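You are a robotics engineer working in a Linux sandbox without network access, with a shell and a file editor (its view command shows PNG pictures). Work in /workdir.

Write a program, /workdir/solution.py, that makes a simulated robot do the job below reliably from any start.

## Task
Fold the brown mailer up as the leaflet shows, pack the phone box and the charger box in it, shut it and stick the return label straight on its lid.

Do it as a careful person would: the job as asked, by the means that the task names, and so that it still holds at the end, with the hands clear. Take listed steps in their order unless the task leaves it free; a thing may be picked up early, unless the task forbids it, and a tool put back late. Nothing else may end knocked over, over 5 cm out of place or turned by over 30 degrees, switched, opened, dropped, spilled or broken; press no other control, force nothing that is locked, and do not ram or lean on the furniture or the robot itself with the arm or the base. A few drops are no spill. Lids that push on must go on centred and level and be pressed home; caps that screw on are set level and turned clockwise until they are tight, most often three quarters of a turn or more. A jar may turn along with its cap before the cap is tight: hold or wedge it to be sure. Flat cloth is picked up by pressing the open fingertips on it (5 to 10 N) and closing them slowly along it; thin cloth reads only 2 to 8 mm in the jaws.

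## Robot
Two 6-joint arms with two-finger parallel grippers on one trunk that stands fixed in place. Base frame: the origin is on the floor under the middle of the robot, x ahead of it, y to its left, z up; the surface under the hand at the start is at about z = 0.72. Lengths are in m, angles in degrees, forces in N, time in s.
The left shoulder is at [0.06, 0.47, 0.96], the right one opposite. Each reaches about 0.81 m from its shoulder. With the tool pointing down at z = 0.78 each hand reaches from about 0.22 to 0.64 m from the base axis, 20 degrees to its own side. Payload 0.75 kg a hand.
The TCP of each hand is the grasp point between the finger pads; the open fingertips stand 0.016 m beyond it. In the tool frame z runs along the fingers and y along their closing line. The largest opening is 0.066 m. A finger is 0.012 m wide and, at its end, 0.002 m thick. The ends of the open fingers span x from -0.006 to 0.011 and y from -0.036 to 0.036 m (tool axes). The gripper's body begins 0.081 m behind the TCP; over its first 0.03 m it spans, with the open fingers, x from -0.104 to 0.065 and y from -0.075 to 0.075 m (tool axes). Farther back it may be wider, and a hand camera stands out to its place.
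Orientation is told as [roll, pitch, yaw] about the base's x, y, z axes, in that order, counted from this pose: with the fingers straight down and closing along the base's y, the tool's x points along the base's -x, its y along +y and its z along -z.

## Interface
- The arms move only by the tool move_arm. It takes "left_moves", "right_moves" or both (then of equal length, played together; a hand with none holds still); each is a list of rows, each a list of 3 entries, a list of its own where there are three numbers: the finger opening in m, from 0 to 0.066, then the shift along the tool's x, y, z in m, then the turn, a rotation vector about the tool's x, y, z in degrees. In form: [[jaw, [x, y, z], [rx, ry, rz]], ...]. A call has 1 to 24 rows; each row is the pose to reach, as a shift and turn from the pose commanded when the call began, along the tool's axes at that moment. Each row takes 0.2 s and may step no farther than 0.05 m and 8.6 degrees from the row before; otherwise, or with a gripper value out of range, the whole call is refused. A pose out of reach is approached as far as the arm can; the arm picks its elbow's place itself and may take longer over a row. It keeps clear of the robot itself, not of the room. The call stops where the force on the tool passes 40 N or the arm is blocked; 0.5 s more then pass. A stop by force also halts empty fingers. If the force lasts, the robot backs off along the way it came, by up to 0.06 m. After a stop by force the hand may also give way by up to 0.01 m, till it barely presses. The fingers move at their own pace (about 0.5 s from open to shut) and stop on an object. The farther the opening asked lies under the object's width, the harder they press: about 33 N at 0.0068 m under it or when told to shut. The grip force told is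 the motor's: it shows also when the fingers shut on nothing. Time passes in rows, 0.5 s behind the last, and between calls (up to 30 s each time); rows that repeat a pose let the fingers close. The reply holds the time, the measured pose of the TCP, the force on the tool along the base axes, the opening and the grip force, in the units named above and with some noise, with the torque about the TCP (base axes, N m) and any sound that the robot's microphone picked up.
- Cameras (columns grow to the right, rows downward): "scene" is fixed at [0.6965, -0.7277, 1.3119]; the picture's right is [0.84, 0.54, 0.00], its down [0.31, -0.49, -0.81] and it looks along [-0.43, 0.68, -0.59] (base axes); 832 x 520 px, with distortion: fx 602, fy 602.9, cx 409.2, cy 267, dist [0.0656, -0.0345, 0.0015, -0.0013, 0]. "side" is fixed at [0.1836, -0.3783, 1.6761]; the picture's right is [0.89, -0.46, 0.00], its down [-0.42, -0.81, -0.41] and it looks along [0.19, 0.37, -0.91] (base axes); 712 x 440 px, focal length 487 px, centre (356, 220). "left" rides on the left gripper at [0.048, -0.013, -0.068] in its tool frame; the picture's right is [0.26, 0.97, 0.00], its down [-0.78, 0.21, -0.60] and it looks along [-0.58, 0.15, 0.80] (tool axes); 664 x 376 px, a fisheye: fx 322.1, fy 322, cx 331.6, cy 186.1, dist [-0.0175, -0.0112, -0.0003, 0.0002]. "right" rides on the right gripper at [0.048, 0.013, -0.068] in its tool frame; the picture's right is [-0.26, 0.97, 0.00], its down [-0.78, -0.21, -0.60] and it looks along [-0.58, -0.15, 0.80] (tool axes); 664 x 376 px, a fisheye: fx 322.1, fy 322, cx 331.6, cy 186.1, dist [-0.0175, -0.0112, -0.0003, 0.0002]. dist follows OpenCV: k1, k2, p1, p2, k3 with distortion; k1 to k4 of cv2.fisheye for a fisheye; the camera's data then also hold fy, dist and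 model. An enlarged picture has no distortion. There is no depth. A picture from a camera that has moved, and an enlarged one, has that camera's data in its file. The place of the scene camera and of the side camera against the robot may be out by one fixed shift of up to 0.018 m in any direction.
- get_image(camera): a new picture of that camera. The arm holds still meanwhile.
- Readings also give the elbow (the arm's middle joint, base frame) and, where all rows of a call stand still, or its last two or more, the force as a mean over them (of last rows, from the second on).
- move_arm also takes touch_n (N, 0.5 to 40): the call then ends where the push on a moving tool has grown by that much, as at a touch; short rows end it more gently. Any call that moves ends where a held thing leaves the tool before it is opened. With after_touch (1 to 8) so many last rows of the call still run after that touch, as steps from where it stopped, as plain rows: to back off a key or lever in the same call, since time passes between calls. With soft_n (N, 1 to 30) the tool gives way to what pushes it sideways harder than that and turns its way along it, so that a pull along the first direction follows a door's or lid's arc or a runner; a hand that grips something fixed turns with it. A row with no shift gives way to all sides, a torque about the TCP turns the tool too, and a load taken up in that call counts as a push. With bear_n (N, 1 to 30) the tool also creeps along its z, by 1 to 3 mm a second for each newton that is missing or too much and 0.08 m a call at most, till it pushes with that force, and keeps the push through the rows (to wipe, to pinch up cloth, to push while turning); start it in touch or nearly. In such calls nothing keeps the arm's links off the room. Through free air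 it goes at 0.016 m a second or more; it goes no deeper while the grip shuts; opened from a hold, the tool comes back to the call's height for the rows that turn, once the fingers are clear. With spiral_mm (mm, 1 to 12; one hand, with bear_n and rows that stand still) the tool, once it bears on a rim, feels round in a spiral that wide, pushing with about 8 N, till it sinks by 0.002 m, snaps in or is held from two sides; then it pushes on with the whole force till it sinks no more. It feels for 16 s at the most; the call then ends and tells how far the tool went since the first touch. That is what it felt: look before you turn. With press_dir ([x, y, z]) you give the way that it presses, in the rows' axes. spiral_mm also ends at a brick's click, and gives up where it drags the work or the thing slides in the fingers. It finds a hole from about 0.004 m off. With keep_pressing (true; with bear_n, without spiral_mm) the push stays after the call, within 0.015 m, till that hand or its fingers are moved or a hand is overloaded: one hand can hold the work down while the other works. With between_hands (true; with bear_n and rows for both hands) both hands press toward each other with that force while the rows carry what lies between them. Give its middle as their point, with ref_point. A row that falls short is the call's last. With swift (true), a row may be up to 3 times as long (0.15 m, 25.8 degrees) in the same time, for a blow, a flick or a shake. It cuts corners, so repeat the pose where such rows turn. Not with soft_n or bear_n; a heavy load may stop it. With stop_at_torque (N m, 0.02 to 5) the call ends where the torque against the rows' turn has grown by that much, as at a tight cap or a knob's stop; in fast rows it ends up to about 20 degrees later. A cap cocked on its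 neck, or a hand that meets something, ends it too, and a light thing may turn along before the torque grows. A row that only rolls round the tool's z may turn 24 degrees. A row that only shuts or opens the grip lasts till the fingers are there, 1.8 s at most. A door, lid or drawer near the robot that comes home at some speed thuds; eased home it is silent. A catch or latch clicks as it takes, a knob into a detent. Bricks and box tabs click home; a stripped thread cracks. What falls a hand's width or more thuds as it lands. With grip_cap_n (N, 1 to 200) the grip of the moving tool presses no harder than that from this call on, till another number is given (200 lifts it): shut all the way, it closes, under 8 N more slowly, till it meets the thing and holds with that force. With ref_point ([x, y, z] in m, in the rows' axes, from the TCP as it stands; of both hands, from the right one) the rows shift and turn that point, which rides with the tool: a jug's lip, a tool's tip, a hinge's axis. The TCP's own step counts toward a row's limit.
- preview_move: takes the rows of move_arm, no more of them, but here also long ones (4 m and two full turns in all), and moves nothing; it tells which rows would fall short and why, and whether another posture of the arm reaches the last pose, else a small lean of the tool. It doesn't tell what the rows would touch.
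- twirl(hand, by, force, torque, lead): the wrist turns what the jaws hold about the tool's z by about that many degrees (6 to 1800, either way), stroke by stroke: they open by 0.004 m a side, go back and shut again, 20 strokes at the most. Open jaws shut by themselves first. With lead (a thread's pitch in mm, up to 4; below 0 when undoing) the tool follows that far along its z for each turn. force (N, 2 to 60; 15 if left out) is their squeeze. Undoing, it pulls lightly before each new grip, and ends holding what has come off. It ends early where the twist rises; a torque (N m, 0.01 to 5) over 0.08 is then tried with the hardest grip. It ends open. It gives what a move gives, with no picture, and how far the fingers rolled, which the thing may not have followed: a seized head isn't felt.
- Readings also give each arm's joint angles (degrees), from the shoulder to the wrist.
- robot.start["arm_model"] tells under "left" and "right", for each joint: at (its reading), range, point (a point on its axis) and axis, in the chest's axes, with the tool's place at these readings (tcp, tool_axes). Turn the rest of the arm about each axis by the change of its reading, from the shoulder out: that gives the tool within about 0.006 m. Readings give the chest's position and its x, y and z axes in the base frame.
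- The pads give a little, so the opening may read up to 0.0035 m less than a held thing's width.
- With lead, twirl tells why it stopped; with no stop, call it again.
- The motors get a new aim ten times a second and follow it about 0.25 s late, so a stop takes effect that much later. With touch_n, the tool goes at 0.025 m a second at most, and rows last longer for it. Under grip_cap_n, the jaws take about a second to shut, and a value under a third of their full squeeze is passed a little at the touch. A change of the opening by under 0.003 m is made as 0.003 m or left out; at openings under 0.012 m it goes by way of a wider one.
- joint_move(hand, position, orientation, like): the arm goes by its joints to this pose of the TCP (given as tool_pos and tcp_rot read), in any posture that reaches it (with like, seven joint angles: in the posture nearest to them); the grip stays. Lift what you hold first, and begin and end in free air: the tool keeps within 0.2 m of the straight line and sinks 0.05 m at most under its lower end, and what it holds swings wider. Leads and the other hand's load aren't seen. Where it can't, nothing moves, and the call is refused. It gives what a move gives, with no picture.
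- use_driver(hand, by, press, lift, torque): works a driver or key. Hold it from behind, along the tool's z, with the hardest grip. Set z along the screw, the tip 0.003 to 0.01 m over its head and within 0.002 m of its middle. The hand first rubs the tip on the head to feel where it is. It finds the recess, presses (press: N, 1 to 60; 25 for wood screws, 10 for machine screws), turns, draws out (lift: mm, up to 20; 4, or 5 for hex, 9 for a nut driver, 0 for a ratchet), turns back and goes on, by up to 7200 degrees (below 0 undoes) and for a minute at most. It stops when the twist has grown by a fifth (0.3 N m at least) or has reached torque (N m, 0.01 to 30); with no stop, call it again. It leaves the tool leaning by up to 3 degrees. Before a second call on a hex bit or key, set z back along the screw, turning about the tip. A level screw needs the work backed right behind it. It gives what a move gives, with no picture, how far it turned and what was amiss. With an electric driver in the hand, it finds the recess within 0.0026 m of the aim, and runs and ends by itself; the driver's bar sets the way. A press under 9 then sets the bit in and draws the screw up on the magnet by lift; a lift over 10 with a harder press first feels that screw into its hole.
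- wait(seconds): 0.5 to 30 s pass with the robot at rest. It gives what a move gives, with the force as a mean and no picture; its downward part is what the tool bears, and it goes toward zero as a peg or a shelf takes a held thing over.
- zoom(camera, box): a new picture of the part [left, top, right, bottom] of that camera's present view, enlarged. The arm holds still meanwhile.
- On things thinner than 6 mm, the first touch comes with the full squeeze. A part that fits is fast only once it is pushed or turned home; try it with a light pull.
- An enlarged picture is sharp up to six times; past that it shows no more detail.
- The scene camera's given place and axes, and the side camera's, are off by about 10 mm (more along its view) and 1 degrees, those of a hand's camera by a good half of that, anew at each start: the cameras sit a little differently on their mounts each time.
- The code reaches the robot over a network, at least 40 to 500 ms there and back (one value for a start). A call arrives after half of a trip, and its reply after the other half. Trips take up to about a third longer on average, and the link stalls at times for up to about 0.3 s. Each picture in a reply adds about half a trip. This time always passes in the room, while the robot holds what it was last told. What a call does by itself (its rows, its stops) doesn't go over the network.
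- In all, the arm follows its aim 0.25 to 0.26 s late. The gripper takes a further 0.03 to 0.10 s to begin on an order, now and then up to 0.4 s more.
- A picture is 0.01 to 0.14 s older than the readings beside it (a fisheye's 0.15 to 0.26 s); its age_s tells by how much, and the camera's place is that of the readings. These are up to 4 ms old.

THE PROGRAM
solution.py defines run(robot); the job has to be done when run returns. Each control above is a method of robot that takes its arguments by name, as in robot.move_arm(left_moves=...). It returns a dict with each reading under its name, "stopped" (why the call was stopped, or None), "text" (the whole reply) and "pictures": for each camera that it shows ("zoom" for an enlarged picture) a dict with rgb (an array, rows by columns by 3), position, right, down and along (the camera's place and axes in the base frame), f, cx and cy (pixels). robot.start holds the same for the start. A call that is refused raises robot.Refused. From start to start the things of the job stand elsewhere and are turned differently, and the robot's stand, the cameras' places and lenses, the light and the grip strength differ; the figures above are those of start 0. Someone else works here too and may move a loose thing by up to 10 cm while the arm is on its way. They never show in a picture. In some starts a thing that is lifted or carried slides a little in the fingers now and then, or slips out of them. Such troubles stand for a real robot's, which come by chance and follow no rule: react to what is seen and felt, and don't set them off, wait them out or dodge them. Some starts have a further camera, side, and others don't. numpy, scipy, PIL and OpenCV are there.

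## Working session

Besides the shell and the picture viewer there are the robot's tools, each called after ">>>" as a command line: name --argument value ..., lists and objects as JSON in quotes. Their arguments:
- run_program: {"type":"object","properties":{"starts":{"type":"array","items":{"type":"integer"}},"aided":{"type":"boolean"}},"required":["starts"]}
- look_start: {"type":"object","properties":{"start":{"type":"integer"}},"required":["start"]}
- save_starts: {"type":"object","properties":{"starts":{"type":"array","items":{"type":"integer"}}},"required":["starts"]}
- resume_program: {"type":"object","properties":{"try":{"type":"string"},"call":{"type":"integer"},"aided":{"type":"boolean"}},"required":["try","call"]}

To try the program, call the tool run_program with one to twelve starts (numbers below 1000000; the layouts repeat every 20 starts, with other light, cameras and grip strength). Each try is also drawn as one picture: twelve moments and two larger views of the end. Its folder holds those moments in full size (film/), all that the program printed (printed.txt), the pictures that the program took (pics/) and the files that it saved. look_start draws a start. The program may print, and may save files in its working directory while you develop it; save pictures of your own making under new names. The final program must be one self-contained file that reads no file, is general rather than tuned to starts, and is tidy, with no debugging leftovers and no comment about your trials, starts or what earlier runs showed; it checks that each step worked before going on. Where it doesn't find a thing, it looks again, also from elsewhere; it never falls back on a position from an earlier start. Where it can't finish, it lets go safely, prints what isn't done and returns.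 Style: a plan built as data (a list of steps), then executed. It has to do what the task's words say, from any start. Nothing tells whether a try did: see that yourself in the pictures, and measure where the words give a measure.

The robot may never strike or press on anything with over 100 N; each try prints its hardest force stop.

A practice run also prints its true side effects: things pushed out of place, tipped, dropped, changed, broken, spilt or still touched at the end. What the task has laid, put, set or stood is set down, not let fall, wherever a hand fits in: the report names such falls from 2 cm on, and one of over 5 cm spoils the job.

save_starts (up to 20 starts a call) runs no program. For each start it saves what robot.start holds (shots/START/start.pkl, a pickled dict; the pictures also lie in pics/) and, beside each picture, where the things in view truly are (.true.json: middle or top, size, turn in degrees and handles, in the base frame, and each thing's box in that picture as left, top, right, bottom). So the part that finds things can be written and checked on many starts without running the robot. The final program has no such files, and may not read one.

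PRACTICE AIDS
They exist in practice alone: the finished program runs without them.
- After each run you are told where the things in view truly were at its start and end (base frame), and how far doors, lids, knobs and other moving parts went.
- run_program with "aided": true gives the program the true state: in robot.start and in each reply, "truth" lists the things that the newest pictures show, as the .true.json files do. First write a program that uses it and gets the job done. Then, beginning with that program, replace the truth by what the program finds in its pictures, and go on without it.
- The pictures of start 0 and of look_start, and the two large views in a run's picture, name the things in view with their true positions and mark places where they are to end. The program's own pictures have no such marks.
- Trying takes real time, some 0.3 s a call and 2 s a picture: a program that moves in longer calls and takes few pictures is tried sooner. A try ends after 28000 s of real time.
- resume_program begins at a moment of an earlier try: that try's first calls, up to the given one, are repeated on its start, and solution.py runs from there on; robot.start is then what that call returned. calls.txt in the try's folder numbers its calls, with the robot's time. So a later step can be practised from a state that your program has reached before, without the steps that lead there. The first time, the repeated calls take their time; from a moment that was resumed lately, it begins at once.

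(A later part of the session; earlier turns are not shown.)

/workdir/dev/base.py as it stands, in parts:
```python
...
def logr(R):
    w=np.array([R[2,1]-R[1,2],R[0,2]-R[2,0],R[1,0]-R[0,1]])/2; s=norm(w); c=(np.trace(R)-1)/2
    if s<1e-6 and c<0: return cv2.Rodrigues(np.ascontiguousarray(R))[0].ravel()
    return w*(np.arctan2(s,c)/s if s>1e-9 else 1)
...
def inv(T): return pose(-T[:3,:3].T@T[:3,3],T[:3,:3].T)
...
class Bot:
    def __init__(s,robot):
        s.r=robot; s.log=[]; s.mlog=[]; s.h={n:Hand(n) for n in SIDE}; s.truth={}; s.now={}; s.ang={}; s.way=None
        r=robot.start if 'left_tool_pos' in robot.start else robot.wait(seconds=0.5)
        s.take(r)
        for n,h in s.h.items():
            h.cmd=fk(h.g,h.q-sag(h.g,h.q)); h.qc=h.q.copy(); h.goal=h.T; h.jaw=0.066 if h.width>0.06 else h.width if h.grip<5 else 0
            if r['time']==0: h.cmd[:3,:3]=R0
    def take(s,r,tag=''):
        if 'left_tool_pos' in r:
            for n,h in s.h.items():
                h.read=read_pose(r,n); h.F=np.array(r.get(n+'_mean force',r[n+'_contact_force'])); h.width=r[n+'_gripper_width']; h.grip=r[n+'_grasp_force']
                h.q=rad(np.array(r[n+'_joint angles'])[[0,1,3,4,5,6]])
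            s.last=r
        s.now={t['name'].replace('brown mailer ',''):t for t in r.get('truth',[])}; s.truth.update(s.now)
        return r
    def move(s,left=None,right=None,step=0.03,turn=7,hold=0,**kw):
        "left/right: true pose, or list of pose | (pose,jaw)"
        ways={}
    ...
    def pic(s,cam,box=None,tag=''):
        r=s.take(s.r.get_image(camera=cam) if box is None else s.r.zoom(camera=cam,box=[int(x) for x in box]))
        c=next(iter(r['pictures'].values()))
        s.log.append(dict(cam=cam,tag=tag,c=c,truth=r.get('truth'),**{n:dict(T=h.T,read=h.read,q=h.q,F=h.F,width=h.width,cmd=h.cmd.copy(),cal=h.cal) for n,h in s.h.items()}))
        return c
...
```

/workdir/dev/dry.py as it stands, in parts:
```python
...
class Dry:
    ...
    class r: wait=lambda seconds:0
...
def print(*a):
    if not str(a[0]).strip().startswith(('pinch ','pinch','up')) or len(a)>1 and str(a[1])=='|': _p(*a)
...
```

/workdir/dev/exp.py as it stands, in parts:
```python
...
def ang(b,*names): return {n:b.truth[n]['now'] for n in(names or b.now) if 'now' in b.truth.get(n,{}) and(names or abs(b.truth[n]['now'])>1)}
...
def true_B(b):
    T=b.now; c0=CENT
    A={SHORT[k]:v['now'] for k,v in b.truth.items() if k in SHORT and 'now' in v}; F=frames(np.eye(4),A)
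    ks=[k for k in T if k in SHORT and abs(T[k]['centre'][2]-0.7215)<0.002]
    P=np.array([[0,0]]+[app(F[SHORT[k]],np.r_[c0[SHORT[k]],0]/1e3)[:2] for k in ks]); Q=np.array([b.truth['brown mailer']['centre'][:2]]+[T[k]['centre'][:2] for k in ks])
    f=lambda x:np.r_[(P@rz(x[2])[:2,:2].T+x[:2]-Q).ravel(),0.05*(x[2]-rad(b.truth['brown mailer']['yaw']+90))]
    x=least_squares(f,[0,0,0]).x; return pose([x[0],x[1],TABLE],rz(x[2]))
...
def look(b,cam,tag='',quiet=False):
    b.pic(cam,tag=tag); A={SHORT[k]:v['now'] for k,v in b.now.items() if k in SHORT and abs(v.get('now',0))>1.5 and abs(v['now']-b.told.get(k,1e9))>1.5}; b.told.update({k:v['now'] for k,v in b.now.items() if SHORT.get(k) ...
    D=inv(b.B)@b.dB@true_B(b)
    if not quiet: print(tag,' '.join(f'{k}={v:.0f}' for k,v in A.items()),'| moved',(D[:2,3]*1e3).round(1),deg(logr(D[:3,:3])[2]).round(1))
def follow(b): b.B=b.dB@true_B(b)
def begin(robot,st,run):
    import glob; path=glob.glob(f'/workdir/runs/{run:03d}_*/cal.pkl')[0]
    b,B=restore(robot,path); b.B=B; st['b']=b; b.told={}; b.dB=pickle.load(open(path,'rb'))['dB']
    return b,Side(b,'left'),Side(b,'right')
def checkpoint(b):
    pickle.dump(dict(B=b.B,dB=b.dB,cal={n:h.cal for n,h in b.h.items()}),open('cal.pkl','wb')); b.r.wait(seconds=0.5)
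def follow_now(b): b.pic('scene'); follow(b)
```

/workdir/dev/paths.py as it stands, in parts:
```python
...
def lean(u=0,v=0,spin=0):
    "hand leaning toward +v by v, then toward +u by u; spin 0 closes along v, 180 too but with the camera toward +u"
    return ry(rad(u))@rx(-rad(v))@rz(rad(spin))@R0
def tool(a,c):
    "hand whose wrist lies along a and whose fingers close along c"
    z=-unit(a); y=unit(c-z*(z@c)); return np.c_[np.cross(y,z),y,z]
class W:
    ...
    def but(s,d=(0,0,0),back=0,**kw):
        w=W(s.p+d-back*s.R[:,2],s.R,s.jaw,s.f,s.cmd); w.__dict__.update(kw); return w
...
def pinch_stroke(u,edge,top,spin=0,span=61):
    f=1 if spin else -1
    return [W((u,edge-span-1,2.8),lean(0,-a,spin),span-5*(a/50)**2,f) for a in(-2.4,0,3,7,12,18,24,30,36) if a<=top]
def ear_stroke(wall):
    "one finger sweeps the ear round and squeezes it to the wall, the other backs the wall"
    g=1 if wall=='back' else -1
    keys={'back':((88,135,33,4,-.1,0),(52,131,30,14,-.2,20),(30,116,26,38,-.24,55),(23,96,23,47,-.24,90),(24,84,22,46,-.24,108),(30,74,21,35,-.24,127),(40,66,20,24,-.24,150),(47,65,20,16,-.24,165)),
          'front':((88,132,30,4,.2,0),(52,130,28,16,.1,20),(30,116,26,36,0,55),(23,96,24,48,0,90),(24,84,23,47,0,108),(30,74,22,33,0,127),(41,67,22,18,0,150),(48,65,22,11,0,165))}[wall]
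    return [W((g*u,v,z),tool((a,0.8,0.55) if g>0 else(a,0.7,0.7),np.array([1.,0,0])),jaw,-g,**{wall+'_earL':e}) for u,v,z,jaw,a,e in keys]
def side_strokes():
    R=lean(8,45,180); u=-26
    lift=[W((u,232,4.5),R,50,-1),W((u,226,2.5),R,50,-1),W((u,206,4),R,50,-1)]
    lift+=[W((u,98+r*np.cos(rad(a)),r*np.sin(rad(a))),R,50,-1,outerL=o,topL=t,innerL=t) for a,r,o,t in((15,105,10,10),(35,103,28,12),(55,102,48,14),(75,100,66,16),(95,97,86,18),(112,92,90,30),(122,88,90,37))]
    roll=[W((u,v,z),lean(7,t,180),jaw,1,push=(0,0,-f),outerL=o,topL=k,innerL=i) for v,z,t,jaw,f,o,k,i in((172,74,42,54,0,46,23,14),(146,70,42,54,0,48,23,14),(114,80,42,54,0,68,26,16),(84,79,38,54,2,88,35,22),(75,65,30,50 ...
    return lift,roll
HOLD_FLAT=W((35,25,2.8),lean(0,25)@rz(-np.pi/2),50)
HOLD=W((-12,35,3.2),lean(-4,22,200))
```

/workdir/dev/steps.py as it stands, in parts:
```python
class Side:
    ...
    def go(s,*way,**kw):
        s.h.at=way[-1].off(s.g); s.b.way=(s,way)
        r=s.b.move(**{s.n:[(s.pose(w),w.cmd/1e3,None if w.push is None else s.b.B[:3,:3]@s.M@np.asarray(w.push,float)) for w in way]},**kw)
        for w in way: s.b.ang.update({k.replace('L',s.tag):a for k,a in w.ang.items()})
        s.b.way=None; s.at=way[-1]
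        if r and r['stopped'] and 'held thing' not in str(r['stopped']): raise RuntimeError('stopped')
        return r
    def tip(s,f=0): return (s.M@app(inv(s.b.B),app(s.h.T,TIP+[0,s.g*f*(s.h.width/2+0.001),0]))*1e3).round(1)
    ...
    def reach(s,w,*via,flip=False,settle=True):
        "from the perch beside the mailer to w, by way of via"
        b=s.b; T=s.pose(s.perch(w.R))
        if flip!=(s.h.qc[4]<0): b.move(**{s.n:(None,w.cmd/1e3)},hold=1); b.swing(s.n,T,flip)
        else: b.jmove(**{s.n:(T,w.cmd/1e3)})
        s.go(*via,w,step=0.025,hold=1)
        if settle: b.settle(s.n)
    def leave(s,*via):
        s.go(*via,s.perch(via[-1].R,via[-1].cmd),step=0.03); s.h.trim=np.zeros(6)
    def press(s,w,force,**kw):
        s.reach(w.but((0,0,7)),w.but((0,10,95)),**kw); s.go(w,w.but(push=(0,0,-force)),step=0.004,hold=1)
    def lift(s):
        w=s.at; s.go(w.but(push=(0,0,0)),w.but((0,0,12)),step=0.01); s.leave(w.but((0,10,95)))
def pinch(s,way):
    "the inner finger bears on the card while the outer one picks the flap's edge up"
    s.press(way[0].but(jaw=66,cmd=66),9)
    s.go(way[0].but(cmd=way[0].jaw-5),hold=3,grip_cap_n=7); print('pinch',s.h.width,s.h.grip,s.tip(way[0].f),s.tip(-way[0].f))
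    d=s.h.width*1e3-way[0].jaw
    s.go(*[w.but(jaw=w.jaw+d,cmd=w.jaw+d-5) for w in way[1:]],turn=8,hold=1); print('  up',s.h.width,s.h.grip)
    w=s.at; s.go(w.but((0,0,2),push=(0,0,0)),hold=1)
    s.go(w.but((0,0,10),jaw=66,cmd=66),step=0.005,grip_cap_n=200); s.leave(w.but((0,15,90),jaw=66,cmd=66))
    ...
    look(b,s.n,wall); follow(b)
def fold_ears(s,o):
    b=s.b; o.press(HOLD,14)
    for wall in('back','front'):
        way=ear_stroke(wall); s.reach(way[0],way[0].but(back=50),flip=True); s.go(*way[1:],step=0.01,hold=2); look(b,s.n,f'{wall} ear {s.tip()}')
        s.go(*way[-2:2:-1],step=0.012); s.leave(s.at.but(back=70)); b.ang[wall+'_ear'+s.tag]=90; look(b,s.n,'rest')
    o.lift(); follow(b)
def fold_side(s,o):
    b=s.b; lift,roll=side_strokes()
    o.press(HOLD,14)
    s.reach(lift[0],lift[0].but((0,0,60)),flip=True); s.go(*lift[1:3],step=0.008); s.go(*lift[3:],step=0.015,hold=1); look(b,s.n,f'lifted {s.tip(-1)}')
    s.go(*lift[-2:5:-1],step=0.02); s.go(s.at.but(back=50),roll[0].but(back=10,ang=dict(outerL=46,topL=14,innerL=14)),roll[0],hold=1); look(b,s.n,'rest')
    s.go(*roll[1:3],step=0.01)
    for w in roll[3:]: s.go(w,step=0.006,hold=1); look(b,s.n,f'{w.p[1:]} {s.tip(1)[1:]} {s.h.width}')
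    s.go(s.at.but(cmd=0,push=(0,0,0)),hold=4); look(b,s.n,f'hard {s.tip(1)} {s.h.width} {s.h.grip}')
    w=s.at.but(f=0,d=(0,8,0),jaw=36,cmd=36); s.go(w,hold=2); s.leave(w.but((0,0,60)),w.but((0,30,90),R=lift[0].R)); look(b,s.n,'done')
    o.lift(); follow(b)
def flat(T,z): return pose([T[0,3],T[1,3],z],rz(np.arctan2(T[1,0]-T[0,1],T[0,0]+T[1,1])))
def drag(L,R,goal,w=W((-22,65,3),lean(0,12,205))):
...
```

>>> resume_program --try "032_start16" --call 54 --aided true

```text
start 16: the program ran to its end; ended at 405 s after 114 calls; force stops 0; side effects: none; picture: runs/043_start16/film.png
truly, at the start (base frame, m): brown mailer middle [0.332, 0.109, 0.721], turned -75.0 degrees; phone box middle [0.606, 0.345, 0.729], turned 110.0 degrees; brown mailer inside top [0.336, 0.11, 0.723], turned -75.0 degrees; charger box middle [0.371, 0.387, 0.729], turned 49.0 degrees; return label middle [0.522, -0.174, 0.795], turned -90.0 degrees; brown mailer right outer wall middle [0.364, -0.015, 0.721], turned to -0.0 degrees (shut 90.0, open 0.0); brown mailer right wall top middle [0.373, -0.046, 0.721], turned to 0.0 degrees (shut 90.0, open 0.0); brown mailer right inner wall middle [0.381, -0.078, 0.721], turned to 0.0 degrees (shut 90.0, open 0.0); brown mailer right front ear middle [0.28, -0.028, 0.721], turned to -0.0 degrees (shut 90.0, open 0.0); brown mailer right back ear middle [0.444, 0.015, 0.721], turned to 0.0 degrees (shut 90.0, open 0.0); brown mailer front wall middle [0.249, 0.088, 0.721], turned to 0.0 degrees (shut 90.0, open 0.0); brown mailer left inner wall middle [0.283, 0.296, 0.721], turned to 0.0 degrees (shut 90.0, open 0.0); brown mailer back wall middle [0.415, 0.131, 0.721], turned to -0.0 degrees (shut 90.0, open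 0.0); brown mailer left wall top middle [0.291, 0.265, 0.721], turned to 0.0 degrees (shut 90.0, open 0.0); brown mailer left outer wall middle [0.3, 0.233, 0.721], turned to -0.0 degrees (shut 90.0, open 0.0); brown mailer left back ear middle [0.384, 0.247, 0.721], turned to 0.0 degrees (shut 90.0, open 0.0)
truly, at the end (base frame, m): brown mailer middle [0.352, 0.043, 0.721], turned -87.0 degrees; phone box middle [0.606, 0.345, 0.729], turned 110.0 degrees; brown mailer inside top [0.356, 0.044, 0.723], turned -87.0 degrees; charger box middle [0.371, 0.387, 0.729], turned 49.0 degrees; return label middle [0.522, -0.174, 0.795], turned -90.0 degrees; brown mailer right lid wing middle [0.416, -0.062, 0.836], turned to 0.8 degrees (shut 90.0, open 0.0); brown mailer left lid wing middle [0.406, 0.155, 0.836], turned to 0.2 degrees (shut 90.0, open 0.0); brown mailer left front ear middle [0.288, 0.16, 0.75], turned to -3.6 degrees (shut 90.0, open 0.0); brown mailer left inner wall middle [0.343, 0.236, 0.724], turned to 1.1 degrees (shut 90.0, open 0.0); brown mailer left wall top middle [0.344, 0.204, 0.722], turned to 1.1 degrees (shut 90.0, open 0.0); brown mailer right inner wall middle [0.361, -0.15, 0.722], turned to -0.4 degrees (shut 90.0, open 0.0); brown mailer right wall top middle [0.36, -0.117, 0.722], turned to -0.2 degrees (shut 90.0, open 0.0); brown mailer right front ear middle [0.291, -0.078, 0.749], turned to -23.2 degrees (shut 90.0, open 0.0); brown mailer left outer wall middle [0.346, 0.171, 0.722], turned to 0.6 degrees (shut 90.0, open 0.0); brown mailer right back ear middle [0.422, -0.072, 0.749], turned to -15.4 degrees (shut 90.0, open 0.0); brown mailer left back ear middle [0.406, 0.166, 0.75], turned to -5.4 degrees (shut 90.0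, open 0.0)
truly, parts that move: brown mailer right outer wall turns from 90 (shut) to 0 (open) degrees: -0 at the start, -0 to 0.2 on the way, 0.1 at the end; brown mailer right wall top turns from 90 (shut) to 0 (open) degrees: 0 at the start, -0.2 to 0.1 on the way, -0.2 at the end; brown mailer right inner wall turns from 90 (shut) to 0 (open) degrees: 0 at the start, -0.4 to 0 on the way, -0.4 at the end; brown mailer right front ear turns from 90 (shut) to 0 (open) degrees: -0 at the start, -43.7 to -0 on the way, -23.2 at the end; brown mailer right back ear turns from 90 (shut) to 0 (open) degrees: 0 at the start, -31.4 to 0.2 on the way, -15.4 at the end; brown mailer front wall turns from 90 (shut) to 0 (open) degrees: 0 at the start, 0 to 150.6 on the way, 89.8 at the end; brown mailer left inner wall turns from 90 (shut) to 0 (open) degrees: 0 at the start, 0 to 2.9 on the way, 1.1 at the end; brown mailer back wall turns from 90 (shut) to 0 (open) degrees: -0 at the start, -0 to 148.9 on the way, 88.5 at the end
pinch 0.0588 6.8 [-86.1  86.2   3.3] [-85.6 146.9   1.1]
  up 0.0565 5.5
pinched front_earL=13 | moved [ 1.9 -3.4] 1.1
top [-46.9 114.3  26.1] 0.0029 front_earL=-23 front=145 front_earR=-22 | moved [-0.7 -1. ] 0.6
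free front=82 front_earR=-9 | moved [-0.8 -1.3] 0.7
top [-44.7 114.   26.2] 0.0025 front_earL=-24 front=146 front_earR=-27 | moved [-0.3 -1.5] 0.3
free front=87 front_earR=-13 | moved [-0.3 -1.5] 0.4
top [-43.  110.9  29.7] 0.0055 front_earL=-30 front=150 front_earR=-40 | moved [-0.  -1.5] 0.3
free front=89 front_earR=-20 | moved [ 0.2 -1.6] 0.3
top [-41.7 109.4  30. ] 0.005 front_earL=-33 front=151 front_earR=-44 | moved [ 1.1 -2.1] 0.2
free front_earL=-3 front=90 front_earR=-23 | moved [ 1.1 -2.3] 0.3
front  | moved [ 1.1 -0.5] 0.1
pinch 0.0615 7.1 [85.5 84.5  3.7] [ 85.9 147.9   1.4]
  up 0.0575 6.0
pinched back_earL=14 | moved [ 0.9 -2.2] 0.4
swing 295.5 [  14.   25.  121. -120.  -73.  145.] [  15.   24.  120. -120.  -73.  144.] None
top [ 41.7 109.6  28.4] 0.0025 back_earL=-27 outerL=2 back=145 | moved [-0.1 -1.1] -1.7
free front_earL=-3 back=79 front_earR=-23 | moved [ 5.5 -0.8] -1.3
top [ 42.2 110.3  28.6] 0.0021 back_earL=-28 outerL=2 back=146 | moved [-2.6 -3.7] -0.6
free front_earL=-3 back=87 | moved [-8.4  1.8] -5.1
top [ 41.8 106.7  30.6] 0.0042 back_earL=-29 back=148 back_earR=-28 | moved [-8.  -6.2] -2.4
free back_earL=-2 front_earL=-4 back=88 | moved [-2.8  2.7] -3.5
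top [ 41.5 108.3  29.8] 0.004 back_earL=-33 outerL=3 back=149 back_earR=-31 | moved [-5.6 -3.4] -1.4
free back_earL=-5 front_earL=-4 back=88 | moved [-0.   2.2] -3.6
back front_earR=-23 back_earR=-15 | moved [-0.   2.2] -3.6
end front_earL=-4 front_earR=-23 back_earR=-15 back_earL=-5 | moved [ 0. -0.] -0.0
```

```bash
cd /workdir/dev; cat > e8.py <<'E'
@guard
def run(robot,st):
    b,L,R=begin(robot,st,43); follow_now(b)
    for s in(L,R):
        pinch(s,pinch_stroke(-20,220.2,36,180)); look(b,s.n,'inner'); follow(b)
    fold_ears(L,R); fold_ears(R,L); checkpoint(b)
    fold_side(L,R); b.pic('side')
E
./mk.sh base.py model.py calib.py exp.py paths.py steps.py e8.py; tail -1 ../runs/043_start16/calls.txt
```

```text
168 404.5 s wait
```

>>> resume_program --try "043_start16" --call 168 --aided true

```text
start 16: the program ran to its end; ended at 541 s after 65 calls; force stops 1, the hardest at 40 N; side effects: pa box is still touched; picture: runs/044_start16/film.png
truly, at the start (base frame, m): brown mailer middle [0.332, 0.109, 0.721], turned -75.0 degrees; phone box middle [0.606, 0.345, 0.729], turned 110.0 degrees; brown mailer inside top [0.336, 0.11, 0.723], turned -75.0 degrees; charger box middle [0.371, 0.387, 0.729], turned 49.0 degrees; return label middle [0.522, -0.174, 0.795], turned -90.0 degrees; brown mailer right outer wall middle [0.364, -0.015, 0.721], turned to -0.0 degrees (shut 90.0, open 0.0); brown mailer right wall top middle [0.373, -0.046, 0.721], turned to 0.0 degrees (shut 90.0, open 0.0); brown mailer right inner wall middle [0.381, -0.078, 0.721], turned to 0.0 degrees (shut 90.0, open 0.0); brown mailer right front ear middle [0.28, -0.028, 0.721], turned to -0.0 degrees (shut 90.0, open 0.0); brown mailer right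 back ear middle [0.444, 0.015, 0.721], turned to 0.0 degrees (shut 90.0, open 0.0); brown mailer front wall middle [0.249, 0.088, 0.721], turned to 0.0 degrees (shut 90.0, open 0.0); brown mailer left inner wall middle [0.283, 0.296, 0.721], turned to 0.0 degrees (shut 90.0, open 0.0); brown mailer back wall middle [0.415, 0.131, 0.721], turned to -0.0 degrees (shut 90.0, open 0.0); brown mailer left wall top middle [0.291, 0.265, 0.721], turned to 0.0 degrees (shut 90.0, open 0.0); brown mailer left outer wall middle [0.3, 0.233, 0.721], turned to -0.0 degrees (shut 90.0, open 0.0); brown mailer left back ear middle [0.384, 0.247, 0.721], turned to 0.0 degrees (shut 90.0, open 0.0)
truly, at the end (base frame, m): brown mailer middle [0.387, 0.056, 0.721], turned -84.0 degrees; phone box middle [0.606, 0.345, 0.729], turned 110.0 degrees; brown mailer inside top [0.391, 0.057, 0.723], turned -84.0 degrees; charger box middle [0.371, 0.387, 0.729], turned 49.0 degrees; return label middle [0.522, -0.174, 0.795], turned -90.0 degrees; brown mailer right front ear middle [0.33, -0.069, 0.748], turned to -22.6 degrees (shut 90.0, open 0.0); brown mailer left front ear middle [0.341, 0.145, 0.753], turned to 92.9 degrees (shut 90.0, open 0.0); brown mailer front wall middle [0.326, 0.049, 0.75], turned to 80.6 degrees (shut 90.0, open 0.0); brown mailer left back ear middle [0.412, 0.155, 0.753], turned to 88.5 degrees (shut 90.0, open 0.0); brown mailer back wall middle [0.447, 0.063, 0.751], turned to 82.8 degrees (shut 90.0, open 0.0); brown mailer left outer wall middle [0.373, 0.183, 0.722], turned to 0.2 degrees (shut 90.0, open 0.0); brown mailer left wall top middle [0.369, 0.216, 0.722], turned to 0.7 degrees (shut 90.0, open 0.0); brown mailer right outer wall middle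 [0.401, -0.071, 0.722], turned to 0.2 degrees (shut 90.0, open 0.0); brown mailer right wall top middle [0.405, -0.104, 0.722], turned to -0.2 degrees (shut 90.0, open 0.0); brown mailer lid middle [0.458, 0.064, 0.835], turned to -0.1 degrees (shut 90.0, open 0.0); brown mailer right inner wall middle [0.409, -0.135, 0.727], turned to 10.3 degrees (shut 90.0, open 0.0)
truly, parts that move: brown mailer right outer wall turns from 90 (shut) to 0 (open) degrees: -0 at the start, -0.2 to 0.3 on the way, 0.2 at the end; brown mailer right wall top turns from 90 (shut) to 0 (open) degrees: 0 at the start, -0.2 to 11.5 on the way, -0.2 at the end; brown mailer right inner wall turns from 90 (shut) to 0 (open) degrees: 0 at the start, -0.4 to 27.7 on the way, 10.3 at the end; brown mailer right front ear turns from 90 (shut) to 0 (open) degrees: -0 at the start, -43.7 to -0 on the way, -22.6 at the end; brown mailer right back ear turns from 90 (shut) to 0 (open) degrees: 0 at the start, -31.4 to 172 on the way, 92.7 at the end; brown mailer front wall turns from 90 (shut) to 0 (open) degrees: 0 at the start, 0 to 150.6 on the way, 80.6 at the end; brown mailer left inner wall turns from 90 (shut) to 0 (open) degrees: 0 at the start, 0 to 36.6 on the way, 14.6 at the end; brown mailer back wall turns from 90 (shut) to 0 (open) degrees: -0 at the start, -0 to 148.9 on the way, 82.8 at the end
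swing 409.7 [  43.    9.  117.    2.   51. -135.] [  43.    9.  118.    2.   51. -135.] None
pinch 0.0626 9.3 [-21.4 159.1   3.1] [-21.1 223.7   0.7]
  up 0.0605 7.3
inner front_earL=-4 innerL=15 back_earL=-5 front_earR=-23 back_earR=-15 | moved [ 1.  -3.9] 0.1
pinch 0.0647 5.8 [-19.1 157.9   1.9] [-18.  224.6  -0.4]
  up 0.0626 4.0
inner innerR=10 | moved [2.  3.7] -0.7
swing 467.8 [ 16.  10. 144. -86. -49.  30.] [ 17.  10. 143. -86. -49.  30.] None
back ear [58.2 74.6 17.1] back_earL=166 front=89 back=86 | moved [ 0.2 -0.1] -0.1
rest back=82 back_earL=89 | moved [ 0.1 -0.5] -0.0
front ear [-45.   69.7  20. ] front_earL=172 front=77 | moved [ 9.2 -4.8] -5.2
rest front_earL=93 | moved [ 8.9 -4.9] -5.0
swing 507.7 [  31.    7.  124.   29.   38. -154.] [  30.    6.  124.   28.   38. -153.] None
swing 517.5 [ 32.  14. 134. -73. -38.  32.] [ 32.  14. 134. -73. -38.  32.] None
back ear [64.1 75.1 18.9] back_earR=172 | moved [3.  0.4] 1.4
rest back=84 back_earR=93 | moved [2.8 0.9] 1.7
  ! 541.1 ['stopped in row 5 (right hand): the force on the tool passed its limit at 40 N (the readings are from after the stop); the commanded pose is now the measured one']
RuntimeError('stopped') [('run', 314), ('run', 466), ('fold_ears', 437), ('go', 394)]
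```

```bash
cd /workdir/dev; cat > e8.py <<'E'
def rep(s,names,t):
    b=s.b; b.pic(s.n,tag=t); D=inv(b.B)@b.dB@true_B(b)
    print(t,s.tip(s.at.f).round().astype(int),[round(b.now[k]['now']) if k in b.now else None for k in names],(D[:2,3]*1e3).round().astype(int),round(deg(logr(D[:3,:3])[2])))
@guard
def run(robot,st):
    b,L,R=begin(robot,st,43); follow_now(b); s=L
    R.press(HOLD,14)
    for wall in('back','front'):
        way=ear_stroke(wall); s.reach(way[0],way[0].but(back=50),flip=True); names=[wall+' wall','left '+wall+' ear']
        for w in way[1:]+way[-2:2:-1]+[way[3].but(back=25),way[3].but(back=70)]: s.go(w,step=0.01); rep(s,names,str(w.p.round().astype(int)))
        s.leave(s.at)
E
./mk.sh base.py model.py calib.py exp.py paths.py steps.py e8.py; grep -B8 -m3 joint_move ../runs/044_start16/calls.txt | tail -9; awk '$1>168 && /get_image/' ../runs/044_start16/calls.txt | head -4
```

```text
189 449.9 s move_arm
190 451.6 s move_arm
191 451.9 s get_image
192 455.6 s move_arm
193 458.6 s move_arm
194 459.9 s move_arm
195 462.3 s move_arm
196 464.1 s move_arm
197 467.8 s joint_move
169 404.8 s get_image
180 425.6 s get_image
191 451.9 s get_image
200 475.0 s get_image
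```

>>> resume_program --try "044_start16" --call 191 --aided true

```text
start 16: the program ran to its end; ended at 534 s after 69 calls; force stops 0; side effects: pa box is still touched; picture: runs/045_start16/film.png
truly, at the start (base frame, m): brown mailer middle [0.332, 0.109, 0.721], turned -75.0 degrees; phone box middle [0.606, 0.345, 0.729], turned 110.0 degrees; brown mailer inside top [0.336, 0.11, 0.723], turned -75.0 degrees; charger box middle [0.371, 0.387, 0.729], turned 49.0 degrees; return label middle [0.522, -0.174, 0.795], turned -90.0 degrees; brown mailer right outer wall middle [0.364, -0.015, 0.721], turned to -0.0 degrees (shut 90.0, open 0.0); brown mailer right wall top middle [0.373, -0.046, 0.721], turned to 0.0 degrees (shut 90.0, open 0.0); brown mailer right inner wall middle [0.381, -0.078, 0.721], turned to 0.0 degrees (shut 90.0, open 0.0); brown mailer right front ear middle [0.28, -0.028, 0.721], turned to -0.0 degrees (shut 90.0, open 0.0); brown mailer right back ear middle [0.444, 0.015, 0.721], turned to 0.0 degrees (shut 90.0, open 0.0); brown mailer front wall middle [0.249, 0.088, 0.721], turned to 0.0 degrees (shut 90.0, open 0.0); brown mailer left inner wall middle [0.283, 0.296, 0.721], turned to 0.0 degrees (shut 90.0, open 0.0); brown mailer back wall middle [0.415, 0.131, 0.721], turned to -0.0 degrees (shut 90.0, open 0.0); brown mailer left wall top middle [0.291, 0.265, 0.721], turned to 0.0 degrees (shut 90.0, open 0.0); brown mailer left outer wall middle [0.3, 0.233, 0.721], turned to -0.0 degrees (shut 90.0, open 0.0); brown mailer left back ear middle [0.384, 0.247, 0.721], turned to 0.0 degrees (shut 90.0, open 0.0)
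truly, at the end (base frame, m): brown mailer middle [0.361, 0.039, 0.721], turned -91.0 degrees; phone box middle [0.606, 0.345, 0.729], turned 110.0 degrees; brown mailer inside top [0.365, 0.039, 0.723], turned -91.0 degrees; charger box middle [0.371, 0.387, 0.729], turned 49.0 degrees; return label middle [0.522, -0.174, 0.795], turned -90.0 degrees; brown mailer front wall middle [0.299, 0.041, 0.75], turned to 79.7 degrees (shut 90.0, open 0.0); brown mailer back wall middle [0.42, 0.038, 0.751], turned to 85.3 degrees (shut 90.0, open 0.0); brown mailer right outer wall middle [0.358, -0.089, 0.722], turned to 0.1 degrees (shut 90.0, open 0.0); brown mailer right front ear middle [0.287, -0.077, 0.747], turned to -23.1 degrees (shut 90.0, open 0.0); brown mailer right back ear middle [0.423, -0.081, 0.749], turned to -15.3 degrees (shut 90.0, open 0.0); brown mailer right wall top middle [0.357, -0.122, 0.722], turned to -0.2 degrees (shut 90.0, open 0.0); brown mailer lid middle [0.427, 0.038, 0.835], turned to -0.6 degrees (shut 90.0, open 0.0); brown mailer left front ear middle [0.326, 0.134, 0.754], turned to 92.9 degrees (shut 90.0, open 0.0); brown mailer left lid wing middle [0.43, 0.146, 0.836], turned to 0.2 degrees (shut 90.0, open 0.0); brown mailer right lid wing middle [0.424, -0.071, 0.836], turned to 0.7 degrees (shut 90.0, open 0.0); brown mailer left back ear middle [0.397, 0.134, 0.752], turned to 87.8 degrees (shut 90.0, open 0.0)
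truly, parts that move: brown mailer right outer wall turns from 90 (shut) to 0 (open) degrees: -0 at the start, -0.2 to 0.3 on the way, 0.1 at the end; brown mailer right wall top turns from 90 (shut) to 0 (open) degrees: 0 at the start, -0.2 to 11.5 on the way, -0.2 at the end; brown mailer right inner wall turns from 90 (shut) to 0 (open) degrees: 0 at the start, -0.4 to 27.7 on the way, 10.3 at the end; brown mailer right front ear turns from 90 (shut) to 0 (open) degrees: -0 at the start, -23.2 to -0 on the way, -23.1 at the end; brown mailer right back ear turns from 90 (shut) to 0 (open) degrees: 0 at the start, -15.4 to 0 on the way, -15.3 at the end; brown mailer front wall turns from 90 (shut) to 0 (open) degrees: 0 at the start, 0 to 93.5 on the way, 79.7 at the end; brown mailer left inner wall turns from 90 (shut) to 0 (open) degrees: 0 at the start, 0 to 36.6 on the way, 14.6 at the end; brown mailer back wall turns from 90 (shut) to 0 (open) degrees: -0 at the start, -0 to 93.2 on the way, 85.3 at the end
swing 468.7 [ 16.  10. 144. -86. -49.  30.] [ 17.  10. 143. -85. -49.  29.] None
[ 52 131  30] [ 54 132  31] [89, 19] [0 0] 0
[ 30 116  26] [ 35 119  28] [93, 47] [0 0] 0
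[23 96 23] [23 99 22] [89, 90] [0 0] 0
[24 84 22] [23 86 21] [84, 110] [0 0] 0
[30 74 21] [30 77 19] [82, 128] [0 0] 0
[40 66 20] [47 74 18] [85, 153] [ 1 -1] -1
[47 65 20] [51 72 18] [88, 168] [ 1 -1] -1
[40 66 20] [42 70 17] [89, 150] [ 1 -1] -1
[30 74 21] [32 74 20] [87, 130] [ 1 -1] -1
[24 84 22] [24 84 22] [86, 110] [ 1 -1] -1
[23 96 23] [24 95 23] [86, 92] [ 1 -1] -1
[ 17 116  37] [ 17 115  39] [86, 88] [ 1 -1] -1
[  6 152  61] [  7 152  61] [86, 88] [ 1 -1] -1
[-52 130  28] [-52 129  27] [93, 15] [ 1 -1] -1
[-30 116  26] [-29 117  24] [94, 41] [ 5 -4] -3
[-23  96  24] [-20  99  20] [92, 86] [ 6 -4] -3
[-24  84  23] [-20  86  21] [87, 112] [ 6 -4] -3
[-30  74  22] [-26  76  20] [84, 135] [ 6 -4] -3
[-41  67  22] [-37  70  20] [80, 158] [ 6 -4] -3
[-48  65  22] [-42  66  21] [81, 169] [ 6 -4] -3
[-41  67  22] [-38  66  21] [80, 161] [ 6 -4] -3
[-30  74  22] [-29  74  19] [80, 138] [ 6 -4] -3
[-24  84  23] [-23  83  22] [80, 117] [ 6 -4] -3
[-23  96  24] [-22  95  24] [80, 93] [ 6 -4] -3
[-23 114  42] [-22 112  40] [80, 93] [ 6 -4] -3
[-23 145  73] [-23 145  74] [80, 93] [ 6 -4] -3
```

```bash
cd /workdir/dev; python3 - <<'E'
s=open('paths.py').read()
a=s.index("def ear_stroke"); c=s.index("def side_strokes")
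s=s[:a]+'''EAR_KEYS={'back':((95,134,30,4,-.1,0),(60,131,26,8,-.2,0),(41,127,29,22,-.24,25),(28,116,33,38,-.24,53),(22,100,37,47,-.24,80),(23,86,33,47,-.24,105),(30,74,26,35,-.24,127),(40,66,22,24,-.24,150),(47,65,21,16,-.24,165),
                  (43,65,21,16,-.24,165),(37,66,22,21,-.24,150),(27,74,24,29,-.24,127),(21,84,26,32,-.24,108),(21,94,28,46,-.24,90)),
          'front':((100,133,26,4,.2,0),(62,131,22,8,.1,0),(41,127,26,22,0,25),(28,116,31,38,0,53),(22,100,36,48,0,80),(23,86,33,48,0,105),(30,74,26,33,0,127),(41,67,22,18,0,150),(48,65,22,11,0,165),
                   (41,65,22,11,0,165),(34,67,22,18,0,150),(26,74,24,26,0,127),(21,84,26,31,0,108),(21,94,28,46,0,90))}
def ear_stroke(wall):
    "one finger sweeps the ear round and squeezes it to the wall, the other backs the wall"
    g=1 if wall=='back' else -1
    way=[W((g*u,v,z),tool((a,0.8,0.55) if g>0 else(a,0.7,0.7),np.array([1.,0,0])),jaw,-g,**{wall+'_earL':e}) for u,v,z,jaw,a,e in EAR_KEYS[wall]]
    return way[:9],way[9:]
'''+s[c:]
s=s.replace("HOLD=W((-12,35,3.2)","HOLD=W((-12,25,3.2)")
open('paths.py','w').write(s)
s=open('steps.py').read()
a=s.index("def fold_ears"); c=s.index("def fold_side")
s=s[:a]+'''def fold_ears(s,o):
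    b=s.b; o.press(HOLD,22)
    for wall in('back','front'):
        way,out=ear_stroke(wall); s.reach(way[0],way[0].but(back=50),flip=True); s.go(*way[1:],step=0.01,hold=2); look(b,s.n,f'{wall} ear {s.tip(s.at.f)}')
        s.go(*out,step=0.012); s.leave(s.at.but(back=70)); b.ang[wall+'_ear'+s.tag]=90; look(b,s.n,'rest')
    o.lift(); follow(b)
'''+s[c:]
s=s.replace("o.press(HOLD,14)","o.press(HOLD,20)")
open('steps.py','w').write(s)
E
python3 dry.py "b.ang.update(front=88,back=88,innerL=12,innerR=12,back_earR=-15,front_earR=-23); fold_ears(L,R); fold_ears(R,L); fold_side(L,R); fold_side(R,L)"
cat > e8.py <<'E'
@guard
def run(robot,st):
    b,L,R=begin(robot,st,43); follow_now(b)
    fold_ears(L,R); fold_ears(R,L); checkpoint(b)
    fold_side(L,R); b.pic('side')
E
./mk.sh base.py model.py calib.py exp.py paths.py steps.py e8.py
```

```text
fold_ears:53 | l eye/table -0, l rail/wingL 5, r eye/table 4, r rail/wingR 5
fold_ears:54 | l rail/wingL 5, l eye/table -0, r rail/wingR 5, r eye/table 4
fold_side:59 | l HANDS(-15) -1, r HANDS(-15) -1
fold_side:60 | l HANDS(-15) 5, r HANDS(-15) 5
fold_side:58/press:24 | l eye/outerL 4, l eye/topL 3, l eye/innerL 5
fold_side:65/lift:26 | l eye/outerL 4, l eye/topL 3, l eye/innerL 5
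-- t 168
```

>>> resume_program --try "044_start16" --call 191 --aided true

```text
start 16: the program ran to its end; ended at 627 s after 92 calls; force stops 0; side effects: none; picture: runs/046_start16/film.png
truly, at the start (base frame, m): brown mailer middle [0.332, 0.109, 0.721], turned -75.0 degrees; phone box middle [0.606, 0.345, 0.729], turned 110.0 degrees; brown mailer inside top [0.336, 0.11, 0.723], turned -75.0 degrees; charger box middle [0.371, 0.387, 0.729], turned 49.0 degrees; return label middle [0.522, -0.174, 0.795], turned -90.0 degrees; brown mailer right outer wall middle [0.364, -0.015, 0.721], turned to -0.0 degrees (shut 90.0, open 0.0); brown mailer right wall top middle [0.373, -0.046, 0.721], turned to 0.0 degrees (shut 90.0, open 0.0); brown mailer right inner wall middle [0.381, -0.078, 0.721], turned to 0.0 degrees (shut 90.0, open 0.0); brown mailer right front ear middle [0.28, -0.028, 0.721], turned to -0.0 degrees (shut 90.0, open 0.0); brown mailer right back ear middle [0.444, 0.015, 0.721], turned to 0.0 degrees (shut 90.0, open 0.0); brown mailer front wall middle [0.249, 0.088, 0.721], turned to 0.0 degrees (shut 90.0, open 0.0); brown mailer left inner wall middle [0.283, 0.296, 0.721], turned to 0.0 degrees (shut 90.0, open 0.0); brown mailer back wall middle [0.415, 0.131, 0.721], turned to -0.0 degrees (shut 90.0, open 0.0); brown mailer left wall top middle [0.291, 0.265, 0.721], turned to 0.0 degrees (shut 90.0, open 0.0); brown mailer left outer wall middle [0.3, 0.233, 0.721], turned to -0.0 degrees (shut 90.0, open 0.0); brown mailer left back ear middle [0.384, 0.247, 0.721], turned to 0.0 degrees (shut 90.0, open 0.0)
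truly, at the end (base frame, m): brown mailer middle [0.359, 0.043, 0.721], turned -89.0 degrees; phone box middle [0.606, 0.345, 0.729], turned 110.0 degrees; brown mailer inside top [0.363, 0.044, 0.723], turned -89.0 degrees; charger box middle [0.371, 0.387, 0.729], turned 49.0 degrees; return label middle [0.488, -0.178, 0.751], turned -90.0 degrees; brown mailer right lid wing middle [0.424, -0.064, 0.836], turned to -0.4 degrees (shut 90.0, open 0.0); brown mailer left lid wing middle [0.419, 0.154, 0.836], turned to -1.2 degrees (shut 90.0, open 0.0); brown mailer left wall top middle [0.356, 0.139, 0.781], turned to 79.4 degrees (shut 90.0, open 0.0); brown mailer right inner wall middle [0.363, -0.149, 0.727], turned to 10.3 degrees (shut 90.0, open 0.0); brown mailer right wall top middle [0.363, -0.117, 0.722], turned to -0.2 degrees (shut 90.0, open 0.0); brown mailer left outer wall middle [0.356, 0.142, 0.751], turned to 89.6 degrees (shut 90.0, open 0.0); brown mailer left front ear middle [0.324, 0.138, 0.75], turned to 89.5 degrees (shut 90.0, open 0.0); brown mailer right front ear middle [0.329, -0.052, 0.75], turned to 91.6 degrees (shut 90.0, open 0.0); brown mailer left inner wall middle [0.356, 0.135, 0.753], turned to 99.7 degrees (shut 90.0, open 0.0); brown mailer right outer wall middle [0.362, -0.085, 0.722], turned to 0.3 degrees (shut 90.0, open 0.0); brown mailer left back ear middle [0.389, 0.139, 0.751], turned to 89.5 degrees (shut 90.0, open 0.0)
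truly, parts that move: brown mailer right outer wall turns from 90 (shut) to 0 (open) degrees: -0 at the start, -0 to 0.5 on the way, 0.3 at the end; brown mailer right wall top turns from 90 (shut) to 0 (open) degrees: 0 at the start, -0.2 to 0 on the way, -0.2 at the end; brown mailer right inner wall turns from 90 (shut) to 0 (open) degrees: 0 at the start, 0 to 10.3 on the way, 10.3 at the end; brown mailer right front ear turns from 90 (shut) to 0 (open) degrees: -0 at the start, -23.2 to 166.3 on the way, 91.6 at the end; brown mailer right back ear turns from 90 (shut) to 0 (open) degrees: 0 at the start, -15.4 to 169.1 on the way, 92.4 at the end; brown mailer front wall turns from 90 (shut) to 0 (open) degrees: 0 at the start, 0 to 90 on the way, 89.5 at the end; brown mailer left inner wall turns from 90 (shut) to 0 (open) degrees: 0 at the start, 0 to 108.6 on the way, 99.7 at the end; brown mailer back wall turns from 90 (shut) to 0 (open) degrees: -0 at the start, -0 to 88.9 on the way, 87.1 at the end
swing 469.5 [ 16.  10. 144. -86. -49.  30.] [ 17.  10. 143. -86. -49.  29.] None
back ear [53.8 74.3 19.2] back_earL=172 front=89 back=82 front_earR=-23 innerL=15 back_earR=-15 front_earL=-4 | moved [-0.  -0.4] -0.4
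rest back=89 back_earL=93 | moved [ 0.1 -0.5] -0.0
front ear [-46.6  66.2  20.9] front_earL=165 front=86 | moved [ 0.6 -1.1] -0.6
rest front=90 front_earL=91 | moved [ 0.8 -1.5] -0.7
swing 510.8 [  33.    3.  129.   28.   34. -147.] [  33.    3.  130.   28.   34. -147.] None
swing 521.3 [ 30.  16. 131. -81. -41.  36.] [ 30.  16. 130. -82. -41.  36.] None
back ear [49.4 72.3 11.8] back_earR=169 back=86 innerR=10 | moved [ 1.  -1.1] 0.4
rest back=89 back_earR=92 | moved [-0.  -1.8] -0.4
front ear [-47.9  67.8  21.2] front_earR=166 front=88 | moved [ 0.6 -1.2] 0.2
rest front=90 front_earR=92 | moved [ 1.  -1.4] 0.4
swing 564.9 [  42.   13.  114.   24.   39. -138.] [  42.   14.  115.   23.   38. -137.] None
swing 577.1 [  18.   11.  132. -115.  -51.  -27.] [  19.   10.  132. -115.  -50.  -27.] None
lifted [-25.3  53.5  75.7] innerL=35 topL=45 outerL=90 | moved [ 0.2 -0.2] -0.1
rest innerL=17 topL=20 outerL=46 | moved [ 0.2 -0.2] -0.1
[84. 79.] [86.8 78.3] 0.0533 topL=30 innerL=21 outerL=88 | moved [ 0.2 -0.2] -0.1
[75. 65.] [78.  64.2] 0.0506 topL=67 outerL=90 innerL=32 | moved [ 0.2 -0.2] -0.1
[70. 56.] [75.6 50.4] 0.0441 topL=98 back_earL=91 | moved [ 0.2 -0.2] -0.1
[68. 45.] [72.1 40.5] 0.0384 innerL=42 | moved [ 0.2 -0.2] -0.1
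[69. 34.] [72.8 30.4] 0.0321 innerL=54 back_earL=90 | moved [ 0.2 -0.2] -0.1
[74. 23.] [74.4 20.9] 0.0269 innerL=62 | moved [ 0.2 -0.2] -0.1
[81. 15.] [75.3 20. ] 0.0231  | moved [0.3 0.8] -0.1
[89. 12.] [79.8 19.6] 0.0181 innerL=89 topL=79 | moved [0.2 0.3] -0.1
hard [-28.5  89.3  18.8] 0.0082 32.7 innerL=109 topL=72 back=87 | moved [ 0.2 -0.2] -0.1
done innerL=100 | moved [0.2 0.1] -0.1
```

```bash
cd /workdir/dev; python3 - <<'E'
s=open('paths.py').read()
s=s.replace("(74,23,5,26,7,90,86,72),(81,15,0,18,5,90,86,84),(89,12,0,10,3,90,90,90))]","(74,24,5,26,2,90,86,72),(81,26,0,18,-3,90,86,84),(89,28,0,9,-5,90,90,90))]")
s+='''SEAT=W((-12,93,62),lean(0,10,270))
'''
open('paths.py','w').write(s)
s=open('steps.py').read()
a=s.index("    s.go(*roll[1:3],step"); 
c=s.index("def flat(")
s=s[:a]+'''    s.go(*roll[1:3],step=0.01); s.go(*roll[3:-3],step=0.006)
    for w in roll[-3:]: s.go(w,step=0.004,hold=2); look(b,s.n,f'{w.p[1:]} {s.tip(1)[1:]} {s.h.width}')
    s.go(s.at.but(cmd=0,push=(0,0,0)),hold=4); look(b,s.n,f'hard {s.tip(1)} {s.h.width} {s.h.grip}')
    w=s.at.but(f=0,d=(0,6,0),jaw=36,cmd=36); s.go(w,hold=2); s.leave(w.but((0,0,60)),w.but((0,30,90),R=lift[0].R)); look(b,s.n,'done')
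    o.lift(); follow(b)
def seat(s):
    s.press(SEAT,25); look(s.b,s.n,f'seat {s.tip()}'); s.lift(); look(s.b,s.n,'seated')
'''+s[c:]
open('steps.py','w').write(s)
s=open('base.py').read()
s=s.replace("            s.last=r\n","            s.last=r\n        new=[k for k in r if k not in s.keys]\n        if s.keys and new: print('  new',{k:str(r[k])[:60] for k in new})\n        s.keys|=set(new)\n").replace("s.ang={}; s.way=None","s.ang={}; s.way=None; s.keys=set()")
open('base.py','w').write(s)
E
python3 dry.py "b.ang.update(front=88,back=88,innerR=12,back_earL=90,back_earR=90,front_earL=90,front_earR=90,outerL=90,topL=80,innerL=100); seat(L); print(deg(L.h.q)); fold_side(R,L); seat(R)"
cat > e8.py <<'E'
@guard
def run(robot,st):
    b,L,R=begin(robot,st,46); follow_now(b)
    seat(L); fold_side(R,L); seat(R); b.pic('side'); checkpoint(b)
E
./mk.sh base.py model.py calib.py exp.py paths.py steps.py e8.py; tail -1 ../runs/046_start16/calls.txt
```

```text
[ 38.3277   5.2307 122.9541  10.8983  46.0958 -58.8498]
fold_side:58/press:24 | l eye/outerL 4, l eye/topL 3, l eye/innerL 4
fold_side:59 | r HANDS(-15) -1
fold_side:60 | r HANDS(-15) 5
fold_side:65/lift:26 | l eye/outerL 4, l eye/topL 3, l eye/innerL 4
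-- t 65
283 626.2 s get_image
```

>>> resume_program --try "046_start16" --call 283 --aided true

```text
start 16: the program ran to its end; ended at 721 s after 50 calls; force stops 0; side effects: none; picture: runs/047_start16/film.png
truly, at the start (base frame, m): brown mailer middle [0.332, 0.109, 0.721], turned -75.0 degrees; phone box middle [0.606, 0.345, 0.729], turned 110.0 degrees; brown mailer inside top [0.336, 0.11, 0.723], turned -75.0 degrees; charger box middle [0.371, 0.387, 0.729], turned 49.0 degrees; return label middle [0.522, -0.174, 0.795], turned -90.0 degrees; brown mailer right outer wall middle [0.364, -0.015, 0.721], turned to -0.0 degrees (shut 90.0, open 0.0); brown mailer right wall top middle [0.373, -0.046, 0.721], turned to 0.0 degrees (shut 90.0, open 0.0); brown mailer right inner wall middle [0.381, -0.078, 0.721], turned to 0.0 degrees (shut 90.0, open 0.0); brown mailer right front ear middle [0.28, -0.028, 0.721], turned to -0.0 degrees (shut 90.0, open 0.0); brown mailer right back ear middle [0.444, 0.015, 0.721], turned to 0.0 degrees (shut 90.0, open 0.0); brown mailer front wall middle [0.249, 0.088, 0.721], turned to 0.0 degrees (shut 90.0, open 0.0); brown mailer left inner wall middle [0.283, 0.296, 0.721], turned to 0.0 degrees (shut 90.0, open 0.0); brown mailer back wall middle [0.415, 0.131, 0.721], turned to -0.0 degrees (shut 90.0, open 0.0); brown mailer left wall top middle [0.291, 0.265, 0.721], turned to 0.0 degrees (shut 90.0, open 0.0); brown mailer left outer wall middle [0.3, 0.233, 0.721], turned to -0.0 degrees (shut 90.0, open 0.0); brown mailer left back ear middle [0.384, 0.247, 0.721], turned to 0.0 degrees (shut 90.0, open 0.0)
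truly, at the end (base frame, m): brown mailer middle [0.361, 0.041, 0.721], turned -87.0 degrees; phone box middle [0.606, 0.345, 0.729], turned 110.0 degrees; brown mailer inside top [0.365, 0.041, 0.723], turned -87.0 degrees; charger box middle [0.371, 0.387, 0.729], turned 49.0 degrees; return label middle [0.488, -0.178, 0.751], turned -90.0 degrees; brown mailer right lid wing middle [0.427, -0.065, 0.836], turned to -0.5 degrees (shut 90.0, open 0.0); brown mailer left lid wing middle [0.418, 0.152, 0.836], turned to -0.8 degrees (shut 90.0, open 0.0); brown mailer right wall top middle [0.365, -0.054, 0.781], turned to 78.3 degrees (shut 90.0, open 0.0); brown mailer left wall top middle [0.357, 0.136, 0.781], turned to 80.4 degrees (shut 90.0, open 0.0); brown mailer right outer wall middle [0.366, -0.057, 0.751], turned to 89.6 degrees (shut 90.0, open 0.0); brown mailer left outer wall middle [0.357, 0.14, 0.751], turned to 89.6 degrees (shut 90.0, open 0.0); brown mailer left front ear middle [0.325, 0.135, 0.75], turned to 89.5 degrees (shut 90.0, open 0.0); brown mailer left inner wall middle [0.357, 0.132, 0.753], turned to 98.8 degrees (shut 90.0, open 0.0); brown mailer tuck flap middle [0.425, 0.044, 0.916], turned to 0.0 degrees (shut 90.0, open 0.0); brown mailer lid middle [0.422, 0.044, 0.835], turned to 0.3 degrees (shut 90.0, open 0.0); blue battery cover middle [0.325, -0.31, 0.724], turned -90.0 degrees
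truly, parts that move: brown mailer right outer wall turns from 90 (shut) to 0 (open) degrees: -0 at the start, -0 to 90.5 on the way, 89.6 at the end; brown mailer right wall top turns from 90 (shut) to 0 (open) degrees: 0 at the start, -0.2 to 98.2 on the way, 78.3 at the end; brown mailer right inner wall turns from 90 (shut) to 0 (open) degrees: 0 at the start, 0 to 107.3 on the way, 100.8 at the end; brown mailer right front ear turns from 90 (shut) to 0 (open) degrees: -0 at the start, -23.2 to 166.3 on the way, 89.5 at the end; brown mailer right back ear turns from 90 (shut) to 0 (open) degrees: 0 at the start, -15.4 to 169.1 on the way, 89.5 at the end; brown mailer front wall turns from 90 (shut) to 0 (open) degrees: 0 at the start, 0 to 90 on the way, 88.2 at the end; brown mailer left inner wall turns from 90 (shut) to 0 (open) degrees: 0 at the start, 0 to 108.6 on the way, 98.8 at the end; brown mailer back wall turns from 90 (shut) to 0 (open) degrees: -0 at the start, -0 to 88.9 on the way, 87.7 at the end
  new {"left joints allow a turn about the tool's z of": '[140.0, -200.0]'}
swing 631.6 [ 38.   8. 119.  10.  46. -57.] [ 38.   8. 120.  10.  47. -57.] None
seat [-3.5 94.2 67.2] topL=80 innerL=99 outerL=90 back_earL=90 wingL=-4 front=90 back=86 innerR=10 | moved [-0.1 -1.3] -0.3
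  new {'heard': 'click, click'}
  ! 644.0 ['heard: click, click']
seated front_earR=92 back_earR=92 | moved [-1.  -1.6] 0.0
  new {"right joints allow a turn about the tool's z of": '[310.0, -30.0]'}
swing 663.0 [  30.   18.  119. -113.  -46.  -18.] [  30.   17.  119. -113.  -45.  -19.] None
lifted [-23.1  53.2  75.9] innerR=29 topR=48 back=88 outerR=90 | moved [-0.1 -2.1] -0.3
rest innerR=13 topR=23 outerR=46 | moved [-0.1 -2.1] -0.3
  new {'left_mean force': '[-2.78, 2.18, 26.06]', 'right_mean force': '[-4.57, -5.98, 4.49]'}
[74. 24.] [75.6 24.1] 0.026 innerR=57 outerR=89 topR=98 back_earR=90 | moved [-0.1 -2.1] -0.3
[81. 26.] [80.5 25.8] 0.0208 front_earR=89 innerR=63 | moved [-0.1 -2.1] -0.3
  new {'stopped in row 4 (right hand)': 'the held thing left the tool; the commanded pose is now the '}
  ! 690.0 ['stopped in row 4 (right hand): the held thing left the tool; the commanded pose is now the measured one']
[89. 28.] [90.1 29. ] 0.0113 innerR=107 topR=70 | moved [ 0.9 -3.1] -0.3
hard [-23.3  91.7  31.4] 0.0084 29.9 topR=73 | moved [ 2.9 -2.2] 0.7
done front_earL=90 innerR=102 | moved [ 2.9 -2.2] 0.7
swing 707.8 [ 45.  19. 102.   9.  54. -53.] [ 44.  19. 102.   9.  54. -53.] None
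seat [-3.1 97.5 65.6] topR=78 wingR=-3 | moved [0. 0.] -0.0
seated innerR=101 | moved [-1.  0.] 1.0
```

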